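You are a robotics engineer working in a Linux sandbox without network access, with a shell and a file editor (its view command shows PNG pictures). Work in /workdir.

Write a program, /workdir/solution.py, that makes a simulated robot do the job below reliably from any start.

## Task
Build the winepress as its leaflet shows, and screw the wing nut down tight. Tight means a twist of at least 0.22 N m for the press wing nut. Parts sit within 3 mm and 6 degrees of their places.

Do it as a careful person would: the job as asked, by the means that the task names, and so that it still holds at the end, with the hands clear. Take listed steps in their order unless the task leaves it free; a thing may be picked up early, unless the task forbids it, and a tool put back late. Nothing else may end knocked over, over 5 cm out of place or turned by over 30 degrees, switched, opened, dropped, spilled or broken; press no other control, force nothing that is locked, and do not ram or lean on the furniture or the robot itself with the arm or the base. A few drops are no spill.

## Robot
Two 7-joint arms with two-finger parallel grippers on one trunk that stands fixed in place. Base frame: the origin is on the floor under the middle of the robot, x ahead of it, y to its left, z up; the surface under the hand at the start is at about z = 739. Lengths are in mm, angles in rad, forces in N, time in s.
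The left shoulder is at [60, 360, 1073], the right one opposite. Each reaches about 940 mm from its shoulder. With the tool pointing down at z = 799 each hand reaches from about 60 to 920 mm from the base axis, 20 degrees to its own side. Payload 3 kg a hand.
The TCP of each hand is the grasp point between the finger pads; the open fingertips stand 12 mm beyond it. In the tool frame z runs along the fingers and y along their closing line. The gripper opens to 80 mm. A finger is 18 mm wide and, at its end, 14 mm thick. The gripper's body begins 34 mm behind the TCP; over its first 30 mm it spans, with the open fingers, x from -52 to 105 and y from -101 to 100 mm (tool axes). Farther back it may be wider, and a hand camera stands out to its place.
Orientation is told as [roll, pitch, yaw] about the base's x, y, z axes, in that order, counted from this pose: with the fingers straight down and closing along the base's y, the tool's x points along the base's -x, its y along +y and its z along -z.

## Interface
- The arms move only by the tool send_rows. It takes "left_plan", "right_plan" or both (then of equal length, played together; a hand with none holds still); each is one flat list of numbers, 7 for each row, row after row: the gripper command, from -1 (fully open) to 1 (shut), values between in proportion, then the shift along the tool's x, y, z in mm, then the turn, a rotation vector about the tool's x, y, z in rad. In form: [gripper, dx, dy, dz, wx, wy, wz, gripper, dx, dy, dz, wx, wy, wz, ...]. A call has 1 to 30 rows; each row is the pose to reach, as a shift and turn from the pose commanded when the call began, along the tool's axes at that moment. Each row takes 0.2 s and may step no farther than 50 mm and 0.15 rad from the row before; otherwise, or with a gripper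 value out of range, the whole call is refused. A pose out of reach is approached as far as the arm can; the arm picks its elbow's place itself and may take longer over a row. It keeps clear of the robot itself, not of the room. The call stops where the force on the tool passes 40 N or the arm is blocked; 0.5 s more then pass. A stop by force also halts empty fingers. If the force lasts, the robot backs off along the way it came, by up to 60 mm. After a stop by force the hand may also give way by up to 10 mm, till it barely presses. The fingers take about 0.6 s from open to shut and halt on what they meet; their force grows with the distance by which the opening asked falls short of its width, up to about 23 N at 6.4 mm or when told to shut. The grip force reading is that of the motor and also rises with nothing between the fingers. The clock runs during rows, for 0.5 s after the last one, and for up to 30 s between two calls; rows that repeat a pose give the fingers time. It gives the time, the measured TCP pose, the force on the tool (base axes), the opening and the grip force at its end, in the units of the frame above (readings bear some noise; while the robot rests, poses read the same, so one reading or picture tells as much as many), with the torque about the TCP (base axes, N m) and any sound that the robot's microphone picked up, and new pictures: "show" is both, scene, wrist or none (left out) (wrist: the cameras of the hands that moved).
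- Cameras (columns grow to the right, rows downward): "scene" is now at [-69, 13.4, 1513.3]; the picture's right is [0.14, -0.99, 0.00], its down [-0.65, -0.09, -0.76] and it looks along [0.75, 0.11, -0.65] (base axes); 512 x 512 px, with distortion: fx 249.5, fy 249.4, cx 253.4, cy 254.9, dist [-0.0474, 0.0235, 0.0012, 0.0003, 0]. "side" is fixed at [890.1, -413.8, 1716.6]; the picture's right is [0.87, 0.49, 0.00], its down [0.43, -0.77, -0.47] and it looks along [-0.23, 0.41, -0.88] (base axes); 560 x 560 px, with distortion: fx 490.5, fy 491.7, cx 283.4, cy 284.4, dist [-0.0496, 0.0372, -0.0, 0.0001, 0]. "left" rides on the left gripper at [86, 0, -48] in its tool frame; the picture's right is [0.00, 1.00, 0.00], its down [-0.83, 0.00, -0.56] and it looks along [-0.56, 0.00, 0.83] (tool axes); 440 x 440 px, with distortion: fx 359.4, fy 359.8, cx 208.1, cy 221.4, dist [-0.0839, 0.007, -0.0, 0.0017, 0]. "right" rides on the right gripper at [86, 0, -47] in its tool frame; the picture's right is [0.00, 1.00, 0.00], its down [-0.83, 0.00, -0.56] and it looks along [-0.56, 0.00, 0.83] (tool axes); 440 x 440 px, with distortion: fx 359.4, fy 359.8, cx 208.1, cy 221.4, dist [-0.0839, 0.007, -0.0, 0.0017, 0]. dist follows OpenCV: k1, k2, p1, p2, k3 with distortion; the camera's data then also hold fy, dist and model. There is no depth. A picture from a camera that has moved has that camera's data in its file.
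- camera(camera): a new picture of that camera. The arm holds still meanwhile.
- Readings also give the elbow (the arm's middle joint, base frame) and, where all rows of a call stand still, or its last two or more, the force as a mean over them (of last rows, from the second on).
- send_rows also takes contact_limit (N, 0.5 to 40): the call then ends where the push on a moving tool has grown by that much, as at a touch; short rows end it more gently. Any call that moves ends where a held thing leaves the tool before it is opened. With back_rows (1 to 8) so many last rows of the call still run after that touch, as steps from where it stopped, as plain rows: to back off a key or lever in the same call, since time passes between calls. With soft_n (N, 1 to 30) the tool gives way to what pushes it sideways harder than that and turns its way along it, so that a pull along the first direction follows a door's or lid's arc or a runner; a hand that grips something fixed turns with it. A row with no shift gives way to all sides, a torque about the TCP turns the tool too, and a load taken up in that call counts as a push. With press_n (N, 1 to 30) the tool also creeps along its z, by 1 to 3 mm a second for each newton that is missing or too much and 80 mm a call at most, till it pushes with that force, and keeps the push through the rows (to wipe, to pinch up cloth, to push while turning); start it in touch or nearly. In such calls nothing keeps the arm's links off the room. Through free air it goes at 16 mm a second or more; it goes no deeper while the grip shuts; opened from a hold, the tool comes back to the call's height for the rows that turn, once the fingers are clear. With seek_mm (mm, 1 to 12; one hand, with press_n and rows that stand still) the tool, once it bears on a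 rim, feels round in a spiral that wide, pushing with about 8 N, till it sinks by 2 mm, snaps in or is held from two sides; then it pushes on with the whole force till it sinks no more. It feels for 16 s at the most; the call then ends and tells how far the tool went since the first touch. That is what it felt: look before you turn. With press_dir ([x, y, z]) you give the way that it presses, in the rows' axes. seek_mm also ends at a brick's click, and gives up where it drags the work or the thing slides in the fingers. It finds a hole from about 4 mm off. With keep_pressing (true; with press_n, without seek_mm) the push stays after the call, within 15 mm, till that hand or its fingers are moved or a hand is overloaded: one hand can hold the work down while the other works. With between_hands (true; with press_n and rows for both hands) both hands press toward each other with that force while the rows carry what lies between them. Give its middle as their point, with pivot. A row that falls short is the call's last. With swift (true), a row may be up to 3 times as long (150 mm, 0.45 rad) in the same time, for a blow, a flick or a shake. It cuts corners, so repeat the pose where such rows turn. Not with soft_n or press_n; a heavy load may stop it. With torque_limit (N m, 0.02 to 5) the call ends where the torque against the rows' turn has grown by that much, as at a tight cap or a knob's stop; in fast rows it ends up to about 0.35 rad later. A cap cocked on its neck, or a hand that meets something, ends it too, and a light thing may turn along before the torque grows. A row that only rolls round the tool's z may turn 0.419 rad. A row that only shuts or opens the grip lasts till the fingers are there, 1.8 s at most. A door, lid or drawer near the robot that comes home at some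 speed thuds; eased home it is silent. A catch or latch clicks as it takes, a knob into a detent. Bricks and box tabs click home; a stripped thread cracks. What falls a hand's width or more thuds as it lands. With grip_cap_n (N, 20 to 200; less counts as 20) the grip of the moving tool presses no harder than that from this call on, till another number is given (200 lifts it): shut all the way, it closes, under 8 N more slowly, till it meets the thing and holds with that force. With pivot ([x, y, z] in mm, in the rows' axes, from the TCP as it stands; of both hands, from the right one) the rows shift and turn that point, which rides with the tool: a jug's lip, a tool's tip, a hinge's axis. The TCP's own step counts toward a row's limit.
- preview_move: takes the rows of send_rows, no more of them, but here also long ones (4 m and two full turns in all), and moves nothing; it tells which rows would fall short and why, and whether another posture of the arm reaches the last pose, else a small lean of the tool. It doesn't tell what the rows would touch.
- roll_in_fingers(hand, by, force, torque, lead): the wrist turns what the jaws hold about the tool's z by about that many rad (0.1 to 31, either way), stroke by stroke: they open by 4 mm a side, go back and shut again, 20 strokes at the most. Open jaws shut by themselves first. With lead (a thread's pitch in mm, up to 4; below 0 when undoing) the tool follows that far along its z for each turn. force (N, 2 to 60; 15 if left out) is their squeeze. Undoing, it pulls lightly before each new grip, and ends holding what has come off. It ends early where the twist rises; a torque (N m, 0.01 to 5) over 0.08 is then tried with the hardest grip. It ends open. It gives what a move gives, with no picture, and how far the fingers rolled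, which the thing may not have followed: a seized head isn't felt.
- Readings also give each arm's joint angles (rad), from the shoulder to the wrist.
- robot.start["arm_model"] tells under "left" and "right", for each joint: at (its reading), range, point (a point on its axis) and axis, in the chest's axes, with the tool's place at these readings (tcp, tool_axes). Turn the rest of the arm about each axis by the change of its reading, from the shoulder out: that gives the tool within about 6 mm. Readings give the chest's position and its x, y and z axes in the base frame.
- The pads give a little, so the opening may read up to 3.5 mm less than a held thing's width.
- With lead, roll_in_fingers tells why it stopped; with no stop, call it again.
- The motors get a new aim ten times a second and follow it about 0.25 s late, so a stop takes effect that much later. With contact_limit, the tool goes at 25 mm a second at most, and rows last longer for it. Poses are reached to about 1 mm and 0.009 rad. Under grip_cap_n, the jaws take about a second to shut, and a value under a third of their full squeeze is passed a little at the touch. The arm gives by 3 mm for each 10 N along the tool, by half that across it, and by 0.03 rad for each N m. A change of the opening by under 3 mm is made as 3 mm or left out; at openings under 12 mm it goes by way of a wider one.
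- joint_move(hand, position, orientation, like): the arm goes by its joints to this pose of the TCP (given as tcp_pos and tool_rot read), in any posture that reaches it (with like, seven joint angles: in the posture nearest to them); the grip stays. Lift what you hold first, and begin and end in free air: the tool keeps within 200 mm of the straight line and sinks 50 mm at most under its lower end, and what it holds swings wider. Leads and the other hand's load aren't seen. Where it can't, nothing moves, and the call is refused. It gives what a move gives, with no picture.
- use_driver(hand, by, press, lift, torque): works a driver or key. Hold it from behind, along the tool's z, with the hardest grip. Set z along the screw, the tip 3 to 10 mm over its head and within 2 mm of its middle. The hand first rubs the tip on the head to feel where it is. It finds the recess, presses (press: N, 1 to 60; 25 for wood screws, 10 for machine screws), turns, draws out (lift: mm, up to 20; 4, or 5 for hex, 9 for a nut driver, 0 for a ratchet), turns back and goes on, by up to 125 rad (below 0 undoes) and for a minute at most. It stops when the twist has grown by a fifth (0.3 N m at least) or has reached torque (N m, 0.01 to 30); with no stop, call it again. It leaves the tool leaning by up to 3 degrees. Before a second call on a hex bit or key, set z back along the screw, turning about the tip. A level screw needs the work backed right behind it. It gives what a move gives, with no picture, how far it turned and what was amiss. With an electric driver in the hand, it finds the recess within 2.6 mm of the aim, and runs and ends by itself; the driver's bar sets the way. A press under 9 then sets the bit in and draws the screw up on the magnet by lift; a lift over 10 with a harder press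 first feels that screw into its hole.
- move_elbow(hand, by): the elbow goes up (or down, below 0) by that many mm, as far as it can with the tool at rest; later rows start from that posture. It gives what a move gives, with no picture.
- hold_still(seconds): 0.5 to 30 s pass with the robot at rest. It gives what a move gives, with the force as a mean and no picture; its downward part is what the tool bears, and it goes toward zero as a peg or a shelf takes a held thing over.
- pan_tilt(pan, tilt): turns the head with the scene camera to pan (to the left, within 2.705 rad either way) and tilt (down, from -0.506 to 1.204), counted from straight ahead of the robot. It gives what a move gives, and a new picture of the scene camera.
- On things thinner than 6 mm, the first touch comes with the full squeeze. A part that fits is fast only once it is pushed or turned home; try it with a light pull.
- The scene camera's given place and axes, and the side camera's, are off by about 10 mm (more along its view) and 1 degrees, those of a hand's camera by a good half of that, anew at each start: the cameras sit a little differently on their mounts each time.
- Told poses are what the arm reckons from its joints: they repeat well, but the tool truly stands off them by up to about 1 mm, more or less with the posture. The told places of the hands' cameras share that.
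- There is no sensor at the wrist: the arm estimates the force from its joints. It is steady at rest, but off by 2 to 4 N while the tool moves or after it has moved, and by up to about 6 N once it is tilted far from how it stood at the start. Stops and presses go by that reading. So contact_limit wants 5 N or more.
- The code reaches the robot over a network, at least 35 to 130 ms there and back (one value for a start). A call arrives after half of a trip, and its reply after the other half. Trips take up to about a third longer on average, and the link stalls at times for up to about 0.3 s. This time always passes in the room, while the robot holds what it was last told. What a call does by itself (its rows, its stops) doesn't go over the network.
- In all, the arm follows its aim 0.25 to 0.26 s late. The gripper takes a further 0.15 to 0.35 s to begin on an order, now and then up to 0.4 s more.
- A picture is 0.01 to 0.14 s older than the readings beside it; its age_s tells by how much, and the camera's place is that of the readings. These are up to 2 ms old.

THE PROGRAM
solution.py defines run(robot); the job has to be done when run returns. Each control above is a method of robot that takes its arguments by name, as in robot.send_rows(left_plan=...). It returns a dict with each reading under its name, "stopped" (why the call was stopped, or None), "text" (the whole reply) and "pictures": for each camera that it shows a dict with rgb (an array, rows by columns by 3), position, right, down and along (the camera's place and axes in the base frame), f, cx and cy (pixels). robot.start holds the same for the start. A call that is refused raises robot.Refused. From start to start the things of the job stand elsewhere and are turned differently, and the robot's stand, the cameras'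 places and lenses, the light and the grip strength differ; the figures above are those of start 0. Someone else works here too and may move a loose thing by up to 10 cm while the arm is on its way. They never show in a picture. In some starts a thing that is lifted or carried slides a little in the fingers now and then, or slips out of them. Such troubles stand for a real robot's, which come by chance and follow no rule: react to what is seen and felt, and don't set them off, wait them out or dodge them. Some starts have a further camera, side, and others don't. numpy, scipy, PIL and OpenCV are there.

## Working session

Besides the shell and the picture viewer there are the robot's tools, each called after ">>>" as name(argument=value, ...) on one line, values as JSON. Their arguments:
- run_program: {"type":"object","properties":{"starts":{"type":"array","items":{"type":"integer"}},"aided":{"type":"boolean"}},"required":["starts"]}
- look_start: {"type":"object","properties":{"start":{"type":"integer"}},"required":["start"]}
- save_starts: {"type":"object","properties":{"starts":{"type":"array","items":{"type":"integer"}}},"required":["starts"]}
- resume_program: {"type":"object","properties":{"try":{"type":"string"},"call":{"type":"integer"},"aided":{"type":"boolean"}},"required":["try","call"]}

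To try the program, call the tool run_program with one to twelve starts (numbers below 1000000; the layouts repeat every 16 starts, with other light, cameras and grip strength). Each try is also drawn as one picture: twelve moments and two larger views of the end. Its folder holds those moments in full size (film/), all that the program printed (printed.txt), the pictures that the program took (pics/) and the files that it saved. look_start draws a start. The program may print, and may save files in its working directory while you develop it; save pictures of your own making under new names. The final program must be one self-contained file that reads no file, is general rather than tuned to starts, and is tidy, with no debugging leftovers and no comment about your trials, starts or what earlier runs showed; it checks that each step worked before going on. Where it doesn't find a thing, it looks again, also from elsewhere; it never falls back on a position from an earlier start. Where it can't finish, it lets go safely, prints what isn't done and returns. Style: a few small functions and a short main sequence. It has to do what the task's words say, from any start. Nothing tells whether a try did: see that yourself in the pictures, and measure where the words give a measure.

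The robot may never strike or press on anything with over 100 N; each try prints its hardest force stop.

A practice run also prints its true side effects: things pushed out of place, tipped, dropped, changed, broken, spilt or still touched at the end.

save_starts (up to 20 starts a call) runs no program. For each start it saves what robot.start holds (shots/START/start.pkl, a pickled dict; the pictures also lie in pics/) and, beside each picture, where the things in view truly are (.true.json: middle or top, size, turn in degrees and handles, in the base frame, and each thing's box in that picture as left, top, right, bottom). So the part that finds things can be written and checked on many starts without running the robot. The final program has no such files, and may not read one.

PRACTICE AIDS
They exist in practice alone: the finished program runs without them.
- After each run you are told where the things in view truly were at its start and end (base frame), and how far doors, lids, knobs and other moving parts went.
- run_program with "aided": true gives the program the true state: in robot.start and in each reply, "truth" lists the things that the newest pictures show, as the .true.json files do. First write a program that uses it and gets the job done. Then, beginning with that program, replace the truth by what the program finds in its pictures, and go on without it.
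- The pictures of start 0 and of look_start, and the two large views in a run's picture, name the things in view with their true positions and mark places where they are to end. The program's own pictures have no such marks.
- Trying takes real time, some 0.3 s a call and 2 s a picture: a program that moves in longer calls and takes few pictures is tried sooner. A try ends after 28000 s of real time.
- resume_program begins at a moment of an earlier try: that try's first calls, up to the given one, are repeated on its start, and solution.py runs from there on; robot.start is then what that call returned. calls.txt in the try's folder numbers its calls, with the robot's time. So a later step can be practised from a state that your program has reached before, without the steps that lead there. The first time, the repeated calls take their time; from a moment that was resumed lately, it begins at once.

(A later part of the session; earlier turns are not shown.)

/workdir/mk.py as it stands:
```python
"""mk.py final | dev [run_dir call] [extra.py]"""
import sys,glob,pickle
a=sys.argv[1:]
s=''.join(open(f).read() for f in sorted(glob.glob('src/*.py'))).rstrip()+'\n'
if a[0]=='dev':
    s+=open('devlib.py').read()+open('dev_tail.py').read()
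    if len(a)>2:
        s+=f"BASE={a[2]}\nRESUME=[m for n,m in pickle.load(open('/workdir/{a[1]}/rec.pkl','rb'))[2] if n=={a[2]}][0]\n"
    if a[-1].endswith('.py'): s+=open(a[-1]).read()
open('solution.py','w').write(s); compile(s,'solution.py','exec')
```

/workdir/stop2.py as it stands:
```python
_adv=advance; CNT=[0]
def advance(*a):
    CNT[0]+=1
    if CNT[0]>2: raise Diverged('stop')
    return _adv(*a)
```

>>> resume_program(try="033_start68", call=233, aided=true)

```text
start 68: the program ran to its end; ended at 474 s after 93 calls; force stops 0; side effects: none; picture: runs/040_start68/film.png
truly, at the start (base frame, mm): press stave middle [563.0, 287.0, 798.0], turned 1.0 degrees; press stave middle [613.0, 288.0, 798.0], turned 1.0 degrees; press stave middle [663.0, 289.0, 798.0], turned 1.0 degrees; press stave middle [713.0, 290.0, 798.0], turned 1.0 degrees; press stave middle [762.0, 291.0, 798.0], turned 1.0 degrees; press stave middle [580.0, -77.0, 798.0], turned -6.0 degrees; press stave middle [630.0, -81.0, 798.0], turned -6.0 degrees; press stave middle [680.0, -86.0, 798.0], turned -6.0 degrees; press stave middle [729.0, -91.0, 798.0], turned -6.0 degrees; press stave middle [779.0, -96.0, 798.0], turned -6.0 degrees; press hoop middle [699.0, 491.0, 747.0], turned -10.0 degrees; half moon board middle [602.0, -229.0, 756.0], turned -77.0 degrees; half moon board middle [691.0, -243.0, 756.0], turned -85.0 degrees; notched press block middle [821.0, -165.0, 754.0], turned -10.0 degrees; notched press block middle [828.0, -220.0, 754.0], turned 1.0 degrees; notched press block middle [827.0, -282.0, 754.0], turned 5.0 degrees
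truly, at the end (base frame, mm): press stave middle [563.0, 287.0, 798.0], turned 1.0 degrees; press stave middle [613.0, 288.0, 798.0], turned 1.0 degrees; press stave middle [663.0, 289.0, 798.0], turned 1.0 degrees; press stave middle [713.0, 290.0, 798.0], turned 1.0 degrees; press stave middle [762.0, 291.0, 798.0], turned 1.0 degrees; press stave middle [580.0, -77.0, 798.0], turned -6.0 degrees; press stave middle [630.0, -81.0, 798.0], turned -6.0 degrees; press stave middle [680.0, -86.0, 798.0], turned -6.0 degrees; press stave middle [729.0, -91.0, 798.0], turned -6.0 degrees; press stave middle [779.0, -96.0, 798.0], turned -6.0 degrees; press hoop middle [699.0, 491.0, 747.0], turned -10.0 degrees; half moon board middle [690.0, 100.0, 812.0], turned 90.0 degrees; half moon board middle [750.0, 100.0, 812.0], turned -90.0 degrees; notched press block middle [746.0, 100.0, 864.0], turned 90.0 degrees; notched press block middle [720.0, 74.0, 839.0], turned 0.0 degrees; notched press block middle [720.0, 126.0, 839.0], turned 0.0 degrees
```

```bash
cd /workdir && grep -v "fit PRESS" runs/040_start68/log.txt | cut -c1-190; python mk.py dev runs/033_start62 303 stop2.py
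```

```text
 233 MOVE block right w20.2 tilt 0.00 RELAY [822.2 -164.3 739.0 y-10 l0.0,0.0] -> [590.0 -240.0 739.0 y0 l0.0,0.0]
 239    fit BLOCK 0.92 (0.5 -0.3 -0.1) (0.0 -0.0 -0.3)
 251    gap 20.0 force 22.5
 260    held 0.84 (-0.8 0.3 -0.9) (0.2 0.2 0.1)
 261    play right dict_keys(['contact_limit']) stopped in row 6 (right hand): the force on the tool changed by as much as  err (0.6 -0.4 4.3) F (0.6 2.0 1.7) z 753.2
 261    set_in 0.3
 266    fit BLOCK 0.92 (0.4 -0.1 -0.2) (0.1 0.3 0.2)
 266    stands [590.4 -240.1 738.8 y0 l0.1,0.3] ([589.0, -241.0, 754.0], 0.0, 0)
 266 MOVE block left w20.2 tilt 0.30  [590.4 -240.1 738.8 y0 l0.1,0.3] -> [745.2 100.6 848.4 y90 l-0.0,0.0]
 275    fit BLOCK 0.91 (-2.6 0.1 -0.2) (-0.0 -0.1 0.3)
 285    gap 19.9 force 22.6
 294    held 0.79 (0.8 -1.0 0.2) (0.1 0.2 -0.1)
 300    set_in -0.4
 305    fit BLOCK 0.93 (-0.0 0.5 -0.1) (0.6 0.1 -0.2)
 305    stands [26.1 0.5 109.9 y90 l0.6,0.1] ([746.0, 100.0, 864.0], 90.0, 0)
 326    checked bo73/77 bo76/77 bl78/81 bl76/79 bl78/78 bl80/80
 326 DIVERGED stop
```

>>> resume_program(try="033_start62", call=303, aided=true)

```text
start 62: the program ran to its end; ended at 608 s after 92 calls; force stops 0; side effects: none; picture: runs/041_start62/film.png
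truly, at the start (base frame, mm): press stave middle [589.0, 254.0, 798.0], turned 12.0 degrees; press stave middle [638.0, 264.0, 798.0], turned 12.0 degrees; press stave middle [687.0, 274.0, 798.0], turned 12.0 degrees; press stave middle [736.0, 284.0, 798.0], turned 12.0 degrees; press stave middle [785.0, 294.0, 798.0], turned 12.0 degrees; press stave middle [572.0, -105.0, 798.0], turned 11.0 degrees; press stave middle [621.0, -95.0, 798.0], turned 11.0 degrees; press stave middle [670.0, -85.0, 798.0], turned 11.0 degrees; press stave middle [719.0, -76.0, 798.0], turned 11.0 degrees; press stave middle [768.0, -66.0, 798.0], turned 11.0 degrees; press hoop middle [690.0, 456.0, 747.0], turned -9.0 degrees; half moon board middle [595.0, -215.0, 756.0], turned -90.0 degrees; half moon board middle [685.0, -222.0, 756.0], turned -91.0 degrees; notched press block middle [782.0, -177.0, 754.0], turned -12.0 degrees; notched press block middle [790.0, -222.0, 754.0], turned 0.0 degrees; notched press block middle [778.0, -288.0, 754.0], turned 1.0 degrees
truly, at the end (base frame, mm): press stave middle [589.0, 254.0, 798.0], turned 12.0 degrees; press stave middle [638.0, 264.0, 798.0], turned 12.0 degrees; press stave middle [687.0, 274.0, 798.0], turned 12.0 degrees; press stave middle [736.0, 284.0, 798.0], turned 12.0 degrees; press stave middle [785.0, 294.0, 798.0], turned 12.0 degrees; press stave middle [572.0, -105.0, 798.0], turned 11.0 degrees; press stave middle [621.0, -95.0, 798.0], turned 11.0 degrees; press stave middle [670.0, -85.0, 798.0], turned 11.0 degrees; press stave middle [719.0, -76.0, 798.0], turned 11.0 degrees; press stave middle [768.0, -66.0, 798.0], turned 11.0 degrees; press hoop middle [690.0, 456.0, 747.0], turned -9.0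 degrees; half moon board middle [690.0, 101.0, 812.0], turned 90.0 degrees; half moon board middle [750.0, 100.0, 812.0], turned -90.0 degrees; notched press block middle [782.0, -177.0, 754.0], turned -12.0 degrees; notched press block middle [720.0, 74.0, 839.0], turned 0.0 degrees; notched press block middle [778.0, -288.0, 754.0], turned 1.0 degrees
```

```bash
cd /workdir && grep -v "fit PRESS" runs/041_start62/log.txt | cut -c1-190
```

```text
 303 MOVE block right w30 tilt 0.00 RELAY [659.5 -422.0 748.2 y47 l-61.7,-65.6] -> [620.0 0.0 1000.0 y-0 l-42.5,-1.4]
 309    fit BLOCK 0.90 (0.7 0.3 0.4) (0.0 0.0 -0.1)
 321    gap 29.2 force 38.4
 329    fit BLOCK 0.81 (0.4 -1.5 -0.2) (-0.5 -1.0 1.0)
 339 HANDED right -> left 20.0
 339 ASIDE
 347    held 0.92 (-1.1 0.2 -0.4) (0.1 -1.8 -0.2)
 350    held 0.90 (-0.1 -0.2 -0.2) (-0.0 -0.3 -0.0)
 351    set_in -0.5
 356    fit BLOCK 0.99 (1.2 0.2 -0.1) (0.0 -0.4 -0.2)
 356    stands [851.2 500.2 738.9 y-0 l0.0,-0.4]
 356 MOVE block left w20.2 tilt 0.30  [851.2 500.2 738.9 y-0 l0.0,-0.4] -> [719.5 125.8 824.3 y0 l-0.0,0.1]
 360 UNWIND left (1.84 0.79 -2.24 2.54 0.63 1.24 -0.81) (-0.34 -0.49 0.05 2.59 0.03 1.03 -0.31) None
 366    fit BLOCK 0.99 (0.0 -0.1 0.4) (-0.0 -0.0 0.0)
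 378    gap 20.0 force 38.6
 387    held 0.84 (0.1 -0.0 0.2) (-0.1 -0.3 -0.0)
 390    set_in -0.7
 395    fit BLOCK 0.87 (0.8 0.2 1.0) (0.2 -0.9 -0.2)
 395    stands [0.8 26.3 86.0 y-0 l0.2,-0.9]
 395 DIVERGED stop
```

```bash
cd /workdir && wc -l src/*.py && awk 'length>120 {print FILENAME": "FNR}' src/*.py; cat mk.py
```

```text
  173 src/a_geometry.py
   96 src/b_models.py
  328 src/c_vision.py
  188 src/d_arm.py
  361 src/e_plan.py
  642 src/f_job.py
 1788 total
"""mk.py final | dev [run_dir call] [extra.py]"""
import sys,glob,pickle
a=sys.argv[1:]
s=''.join(open(f).read() for f in sorted(glob.glob('src/*.py'))).rstrip()+'\n'
if a[0]=='dev':
    s+=open('devlib.py').read()+open('dev_tail.py').read()
    if len(a)>2:
        s+=f"BASE={a[2]}\nRESUME=[m for n,m in pickle.load(open('/workdir/{a[1]}/rec.pkl','rb'))[2] if n=={a[2]}][0]\n"
    if a[-1].endswith('.py'): s+=open(a[-1]).read()
open('solution.py','w').write(s); compile(s,'solution.py','exec')
```

```bash
cd /workdir && cat src/a_geometry.py src/b_models.py
```

```text
"""Builds the winepress from its parts and screws the wing nut down.

Things are found by fitting their known shapes to the edges in the hand cameras' pictures. Each
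part is carried along a path that is checked against all else, and is looked at once it is placed.
Lengths are in mm, angles in rad; a pose is a 4 x 4 matrix in the base frame.
"""
from contextlib import suppress
from functools import cache
from itertools import chain, product
from typing import NamedTuple

import cv2
import numpy as np
from numpy import pi
from numpy.linalg import inv, norm
from scipy.spatial import ConvexHull, KDTree
from scipy.spatial.transform import Rotation

# ------------------------------------------------------------------------------------------ poses

DOWN = np.diag([-1.0, 1.0, -1.0])


def spin(vector):
    return Rotation.from_rotvec(vector).as_matrix()


def twist(pose):
    return Rotation.from_matrix(pose[:3, :3]).as_rotvec()


def frame(place=(0, 0, 0), axes=np.eye(3)):
    pose = np.eye(4)
    pose[:3, :3], pose[:3, 3] = axes, place
    return pose


def upright(x=0, y=0, z=0, yaw=0):
    return frame((x, y, z), spin([0, 0, yaw]))


def nudge(step):
    return frame(step[:3], spin(step[3:]))


def raised(pose, by):
    return upright(z=by) @ pose


def apply(pose, points):
    return np.asarray(points, float) @ pose[:3, :3].T + pose[:3, 3]


def wrap(angle):
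    return (angle + pi) % (2 * pi) - pi


def yaw_and_lean(axes):
    """Splits a rotation into a turn about z and a following turn about a level axis."""
    lean = np.cross([0, 0, 1], axes[:, 2])
    lean *= np.arctan2(norm(lean), axes[2, 2]) / max(norm(lean), 1e-9)
    level = spin(-lean) @ axes
    return np.arctan2(level[1, 0], level[0, 0]), lean


def apart(a, b):
    """The distance and the angle between two poses."""
    return norm(a[:3, 3] - b[:3, 3]), norm(twist(inv(a) @ b))


# ----------------------------------------------------------------------------------------- solids


def loft(*levels):
    """The corners of a stack of rectangles, each given as z, x0, x1, y0, y1."""
    return np.array([(x, y, z) for z, x0, x1, y0, y1 in levels for x in (x0, x1) for y in (y0, y1)], float)


def box(x0, x1, y0, y1, z0, z1):
    return loft((z0, x0, x1, y0, y1), (z1, x0, x1, y0, y1))


def prism(outline, z0, z1):
    return np.array([(x, y, z) for x, y in outline for z in (z0, z1)], float)


def lathe(*levels, angles=np.arange(36) * pi / 18):
    """The corners of a turned body, with each level given as z, radius."""
    return np.array([(r * np.cos(a), r * np.sin(a), z) for z, r in levels for a in angles])


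def hollow(*levels, gap=0.0, count=48):
    """The convex pieces of a turned body with a hole; a gap may open it toward -x."""
    angles = np.linspace(gap - pi, pi - gap, count + 1)
    return [lathe(*levels, angles=angles[i:i + 2]) for i in range(count)]


def ring(r0, r1, z0, z1, gap=0.0):
    return hollow((z0, r0), (z0, r1), (z1, r0), (z1, r1), gap=gap)


def turned(corners, yaw):
    return apply(upright(yaw=yaw), corners)


class Solid:
    """A union of convex solids, each given by its corners."""

    def __init__(self, solids):
        self.corners, self.hulls = solids, [ConvexHull(corners) for corners in solids]
        planes = [np.unique(hull.equations.round(4), axis=0) for hull in self.hulls]
        self.planes = np.vstack(planes).astype(np.float32)
        self.firsts = np.cumsum([0] + [len(p) for p in planes[:-1]])
        self.bounds = np.array([np.vstack(solids).min(0), np.vstack(solids).max(0)])

    def heights(self, points):
        return points.astype(np.float32) @ self.planes[:, :3].T + self.planes[:, 3]

    def holds(self, points, margin=0.0):
        return (np.maximum.reduceat(self.heights(points), self.firsts, axis=1) < margin).any(1)

    def hides(self, eye, points):
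        """Which of the points the shape hides from the eye."""
        a, b = self.heights(points) + 0.08, self.heights(eye[None])
        with np.errstate(divide="ignore", invalid="ignore"):
            t = a / (a - b)
        enter = np.maximum.reduceat(np.where(a > 0, np.where(b > 0, 9, t), 0), self.firsts, axis=1)
        leave = np.minimum.reduceat(np.where((a <= 0) & (b > 0), t, 1), self.firsts, axis=1)
        return (enter < leave).any(1)


class Shape(Solid):
    """A solid with points along its edges and all over it. Its rounded solids show their outline
    alone, and its blind ones only hide things. It counts as seen where a picture confirms the
    share `clear` of its edges."""

    def __init__(self, colour, solids, rounded=(), blind=(), pitch=2.5, clear=0.46):
        super().__init__([*solids, *rounded, *blind])
        self.colour, self.clear = colour, clear
        rows = [list(self.edge_rows(hull, pitch)) for hull in self.hulls[:len(solids) + len(rounded)]]
        soft = np.repeat(np.arange(len(rows)) >= len(solids), list(map(len, rows)))
        rows = np.array(list(chain(*rows)))
        point, _, n1, n2 = np.hsplit(rows, 4)
        cos = (n1 * n2).sum(1, keepdims=True)
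        in1, in2 = (n2 - cos * n1) / np.sqrt(1 - cos ** 2), (n1 - cos * n2) / np.sqrt(1 - cos ** 2)
        seam = self.holds(point + 0.6 * in1 - 0.15 * n1) | self.holds(point + 0.6 * in2 - 0.15 * n2)
        keep = ~(seam | self.holds(point + 0.15 * (n1 + n2)))
        self.points, self.tangents, self.n1, self.n2 = np.hsplit(rows[keep], 4)
        self.sharp = cos[keep, 0] < 0.93
        self.crisp = self.sharp & ~soft[keep]
        faces = [self.face_points(hull.points[face]) for hull in self.hulls for face in hull.simplices]
        cloud = np.vstack([self.points, *self.corners, *faces])
        self.cloud = cloud[np.unique((cloud / 3).round(), axis=0, return_index=True)[1]]

    @staticmethod
    def edge_rows(hull, pitch):
        """Yields points on the hull's edges, each with its tangent and the two faces' normals."""
        for face, corner in product(range(len(hull.simplices)), range(3)):
            other = hull.neighbors[face, corner]
            n1, n2 = hull.equations[[face, other], :3]
            if other > face and n1 @ n2 < 0.9999:
                a, b = hull.points[np.delete(hull.simplices[face], corner)]
                count = round(norm(b - a) / pitch)
                for i in range(count):
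                    yield [*(a + (b - a) * (i + 0.5) / count), *((b - a) / norm(b - a)), *n1, *n2]

    @staticmethod
    def face_points(triangle):
        count = int(np.sqrt(norm(np.cross(*(triangle[1:] - triangle[0])))) / 10)
        shares = [(i, j, count - i - j) for i in range(count + 1) for j in range(count + 1 - i)]
        return np.array(shares) @ triangle / count if count else triangle


# ------------------------------------------------------------------------------------- the things
# Each shape has its origin at its foot. The press has its spout toward -x and its rib along y.

TABLE = 739.0
FLOOR = 56.0
SOCKET_RADIUS, SOCKET_DEPTH = 69.0, 18.0
SPINDLE_TOP = FLOOR + 124.7
SLOTS = [upright(x, 0, 10) for x in (-100, -50, 0, 50, 100)]


def press_shapes():
    """The whole base, and its spout alone, which tells its turn."""
    top, bevel = FLOOR + SOCKET_DEPTH, FLOOR + SOCKET_DEPTH - 2.6
    inner = loft((FLOOR, 59, 63.69, -9.2, 9.2), (bevel, 59, 63.7, -9.2, 9.2), (top, 59, 62.5, -9.2, 9.2))
    outer = loft((FLOOR, 74.4, 80.4, -11.2, 11.2), (bevel, 74.4, 80.4, -11.2, 11.2), (top, 76, 80.4, -11.2, 11.2))
    wedge = np.array([(x, side * (y + more), z) for z, more in ((FLOOR, 1.1), (bevel, 1.1), (top, 0))
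                      for x, y in ((67.3, 2.4), (78.4, 5.9)) for side in (-1, 1)])
    sockets = [turned(solid, (k + shift) * pi / 5)
               for k in range(10) for solid, shift in ((inner, 0), (outer, 0), (wedge, 0.5))]
    spout = [np.array([(x, side * y, FLOOR + z) for y in (13.3, 17.1)
                       for x, z in ((-94, 15), (-94, -2), (-122, 4.7), (-122, -2.8))]) for side in (-1, 1)]
    rib = box(-2.1, 2.1, -55.9, 55.9, FLOOR, FLOOR + 7.5)
    spindle = lathe((FLOOR, 6.1), (SPINDLE_TOP - 4.4, 6.1), (SPINDLE_TOP, 4.2), angles=np.arange(18) * pi / 9)
    rim, pan = ring(93.9, 98.2, FLOOR - 2, FLOOR + 14.9, gap=0.15), lathe((FLOOR - 2, 95), (FLOOR, 95))
    legs = [turned(loft((0, 82, 108, -12, 12), (FLOOR - 8, 68, 88, -9, 9)), k * 2 * pi / 3) for k in range(3)]
    return Shape("red", [*rim, *sockets, *spout, rib, spindle], blind=[pan, *legs]), Shape("red", spout, blind=[pan])


def notched_bar(y0, y1, z0, top):
    floor = top - 5
    lips = [loft((floor - 1, s * 37.2, s * 42.3, y0, y1), (floor, s * 37.2, s * 42.3, y0, y1),
                 (top, s * 38.4, s * 42.3, y0, y1)) for s in (-1, 1)]
    tooth = loft((floor - 1, -15.2, 15.2, y0, y1), (floor, -15.2, 15.2, y0, y1), (top, -14.2, 14.2, y0, y1))
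    return [box(-42.3, 42.3, y0, y1, z0, floor), tooth, *lips]


def board_solids():
    arc = lathe((0, 56.5), angles=np.linspace(0.044, pi - 0.044, 25))[:, :2]
    outlines = ([*arc[:12], (8, 2.5), (5, 8.2)], [*arc[13:], (-8, 2.5), (-5, 8.2)], [*arc[11:14], (5, 8.2), (-5, 8.2)])
    return notched_bar(15.6, 35.7, 12.8, 34) + [prism(outline, 0, 13.8) for outline in outlines]


def stave_solids():
    return [loft((0, -5, 5, -17, 17), (89, -5, 5, -17, 17), (98, -2, 2, -13, 13)), box(-10.7, 10.7, -3, 3, 60, 66)]


def rack_shapes():
    """The empty rack, and one that is full of staves."""
    ends = [-124.5, *(slot[0, 3] + side for slot in SLOTS for side in (-5.8, 5.8)), 124.5]
    bars = [box(x0, x1, -32, 32, 0, 23.3) for x0, x1 in np.reshape(ends, (-1, 2))]
    rails = [box(-124.5, 124.5, 17.8 * side, 32 * side, 0, 23.3) for side in (-1, 1)]
    staves = [apply(slot, solid) for slot in SLOTS for solid in stave_solids()]
    return (Shape("wood", [box(-124.5, 124.5, -32, 32, 0, 10), *bars, *rails]),
            Shape("wood", [box(-124.5, 124.5, -32, 32, 0, 23.3), *staves]))


def plate_solids():
    """The disc and its hub, with a thin disc on that to stand for the mouth of the hole."""
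    mouth = lathe((20, 6.7), (20.8, 6.7), angles=np.arange(18) * pi / 9)
    return [lathe((0, 40.2), (6, 40.2)), lathe((5, 17), (20.5, 17)), mouth]


def nut_shape():
    hub = hollow((0, 6.3), (0, 13.8), (1.2, 15), (21, 15), (22.2, 13.8), (22.2, 7.5), (20.9, 6.3), count=32)
    wing = np.vstack([box(11, 42, -3.2, 3.2, 9.2, 19.3), box(14, 39, -6.1, 6.1, 9.2, 19.3),
                      box(14, 39, -3.2, 3.2, 6.3, 22.1)])
    return Shape("red", hub, rounded=[wing, turned(wing, pi)], pitch=1.5, clear=0.39)


PRESS, SPOUT = press_shapes()
RACK, FULL_RACK = rack_shapes()
LEAFLET = Shape("grey", [apply(nudge([0, 0, 0, 0, 0.49, 0]), box(0, 1.5, -210, 210, 0, 297))], pitch=5)
BOARD = Shape("plum", board_solids(), pitch=1.5)
BLOCK = Shape("wood", notched_bar(-10.1, 10.1, 0, 30), pitch=1.5)
STAVE = Shape("wood", stave_solids(), pitch=1.5)
LUGS = [box(side * 79, side * 106, -6.1, 6.1, 0, 15.2) for side in (-1, 1)]
HOOP = Shape("grey", ring(77.3, 80.3, 0, 15.5) + LUGS, clear=0.34)
PLATE = Shape("grey", plate_solids(), pitch=1.5, clear=0.34)
NUT = nut_shape()

# The logarithms of red over green and of red over blue, less those of the table.
TINTS = {"table": (0, 0), "grey": (0.11, 0), "wood": (0.36, 0.52), "plum": (0.4, 0.25), "red": (0.65, 0.6)}


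def finger_boxes(gap):
    """The fingers in the tool frame, as x0, x1, y0, y1, z0, z1."""
    steps = ((9, 14, -7, 11.5), (10, 20, -15, -7), (11, 26, -35, -15))
    return [(-x, x, *sorted((s * gap / 2, s * (gap / 2 + y))), z0, z1) for s in (-1, 1) for x, y, z0, z1 in steps]


BODY_BOXES = [(-22, 22, -102, 102, -50, -34), (-26, 26, -102, 102, -72, -50), (-32, 32, -102, 102, -110, -72),
              (-54, -22, -17, 17, -82, -38), (66, 107, -17, 17, -84, -43), (22, 70, -9, 9, -100, -58),
              (-52, 52, -52, 52, -260, -104), (-92, 92, -40, 40, -150, -116), (-40, 40, -92, 92, -150, -116),
              (-72, 72, -72, 72, -150, -116)]
```

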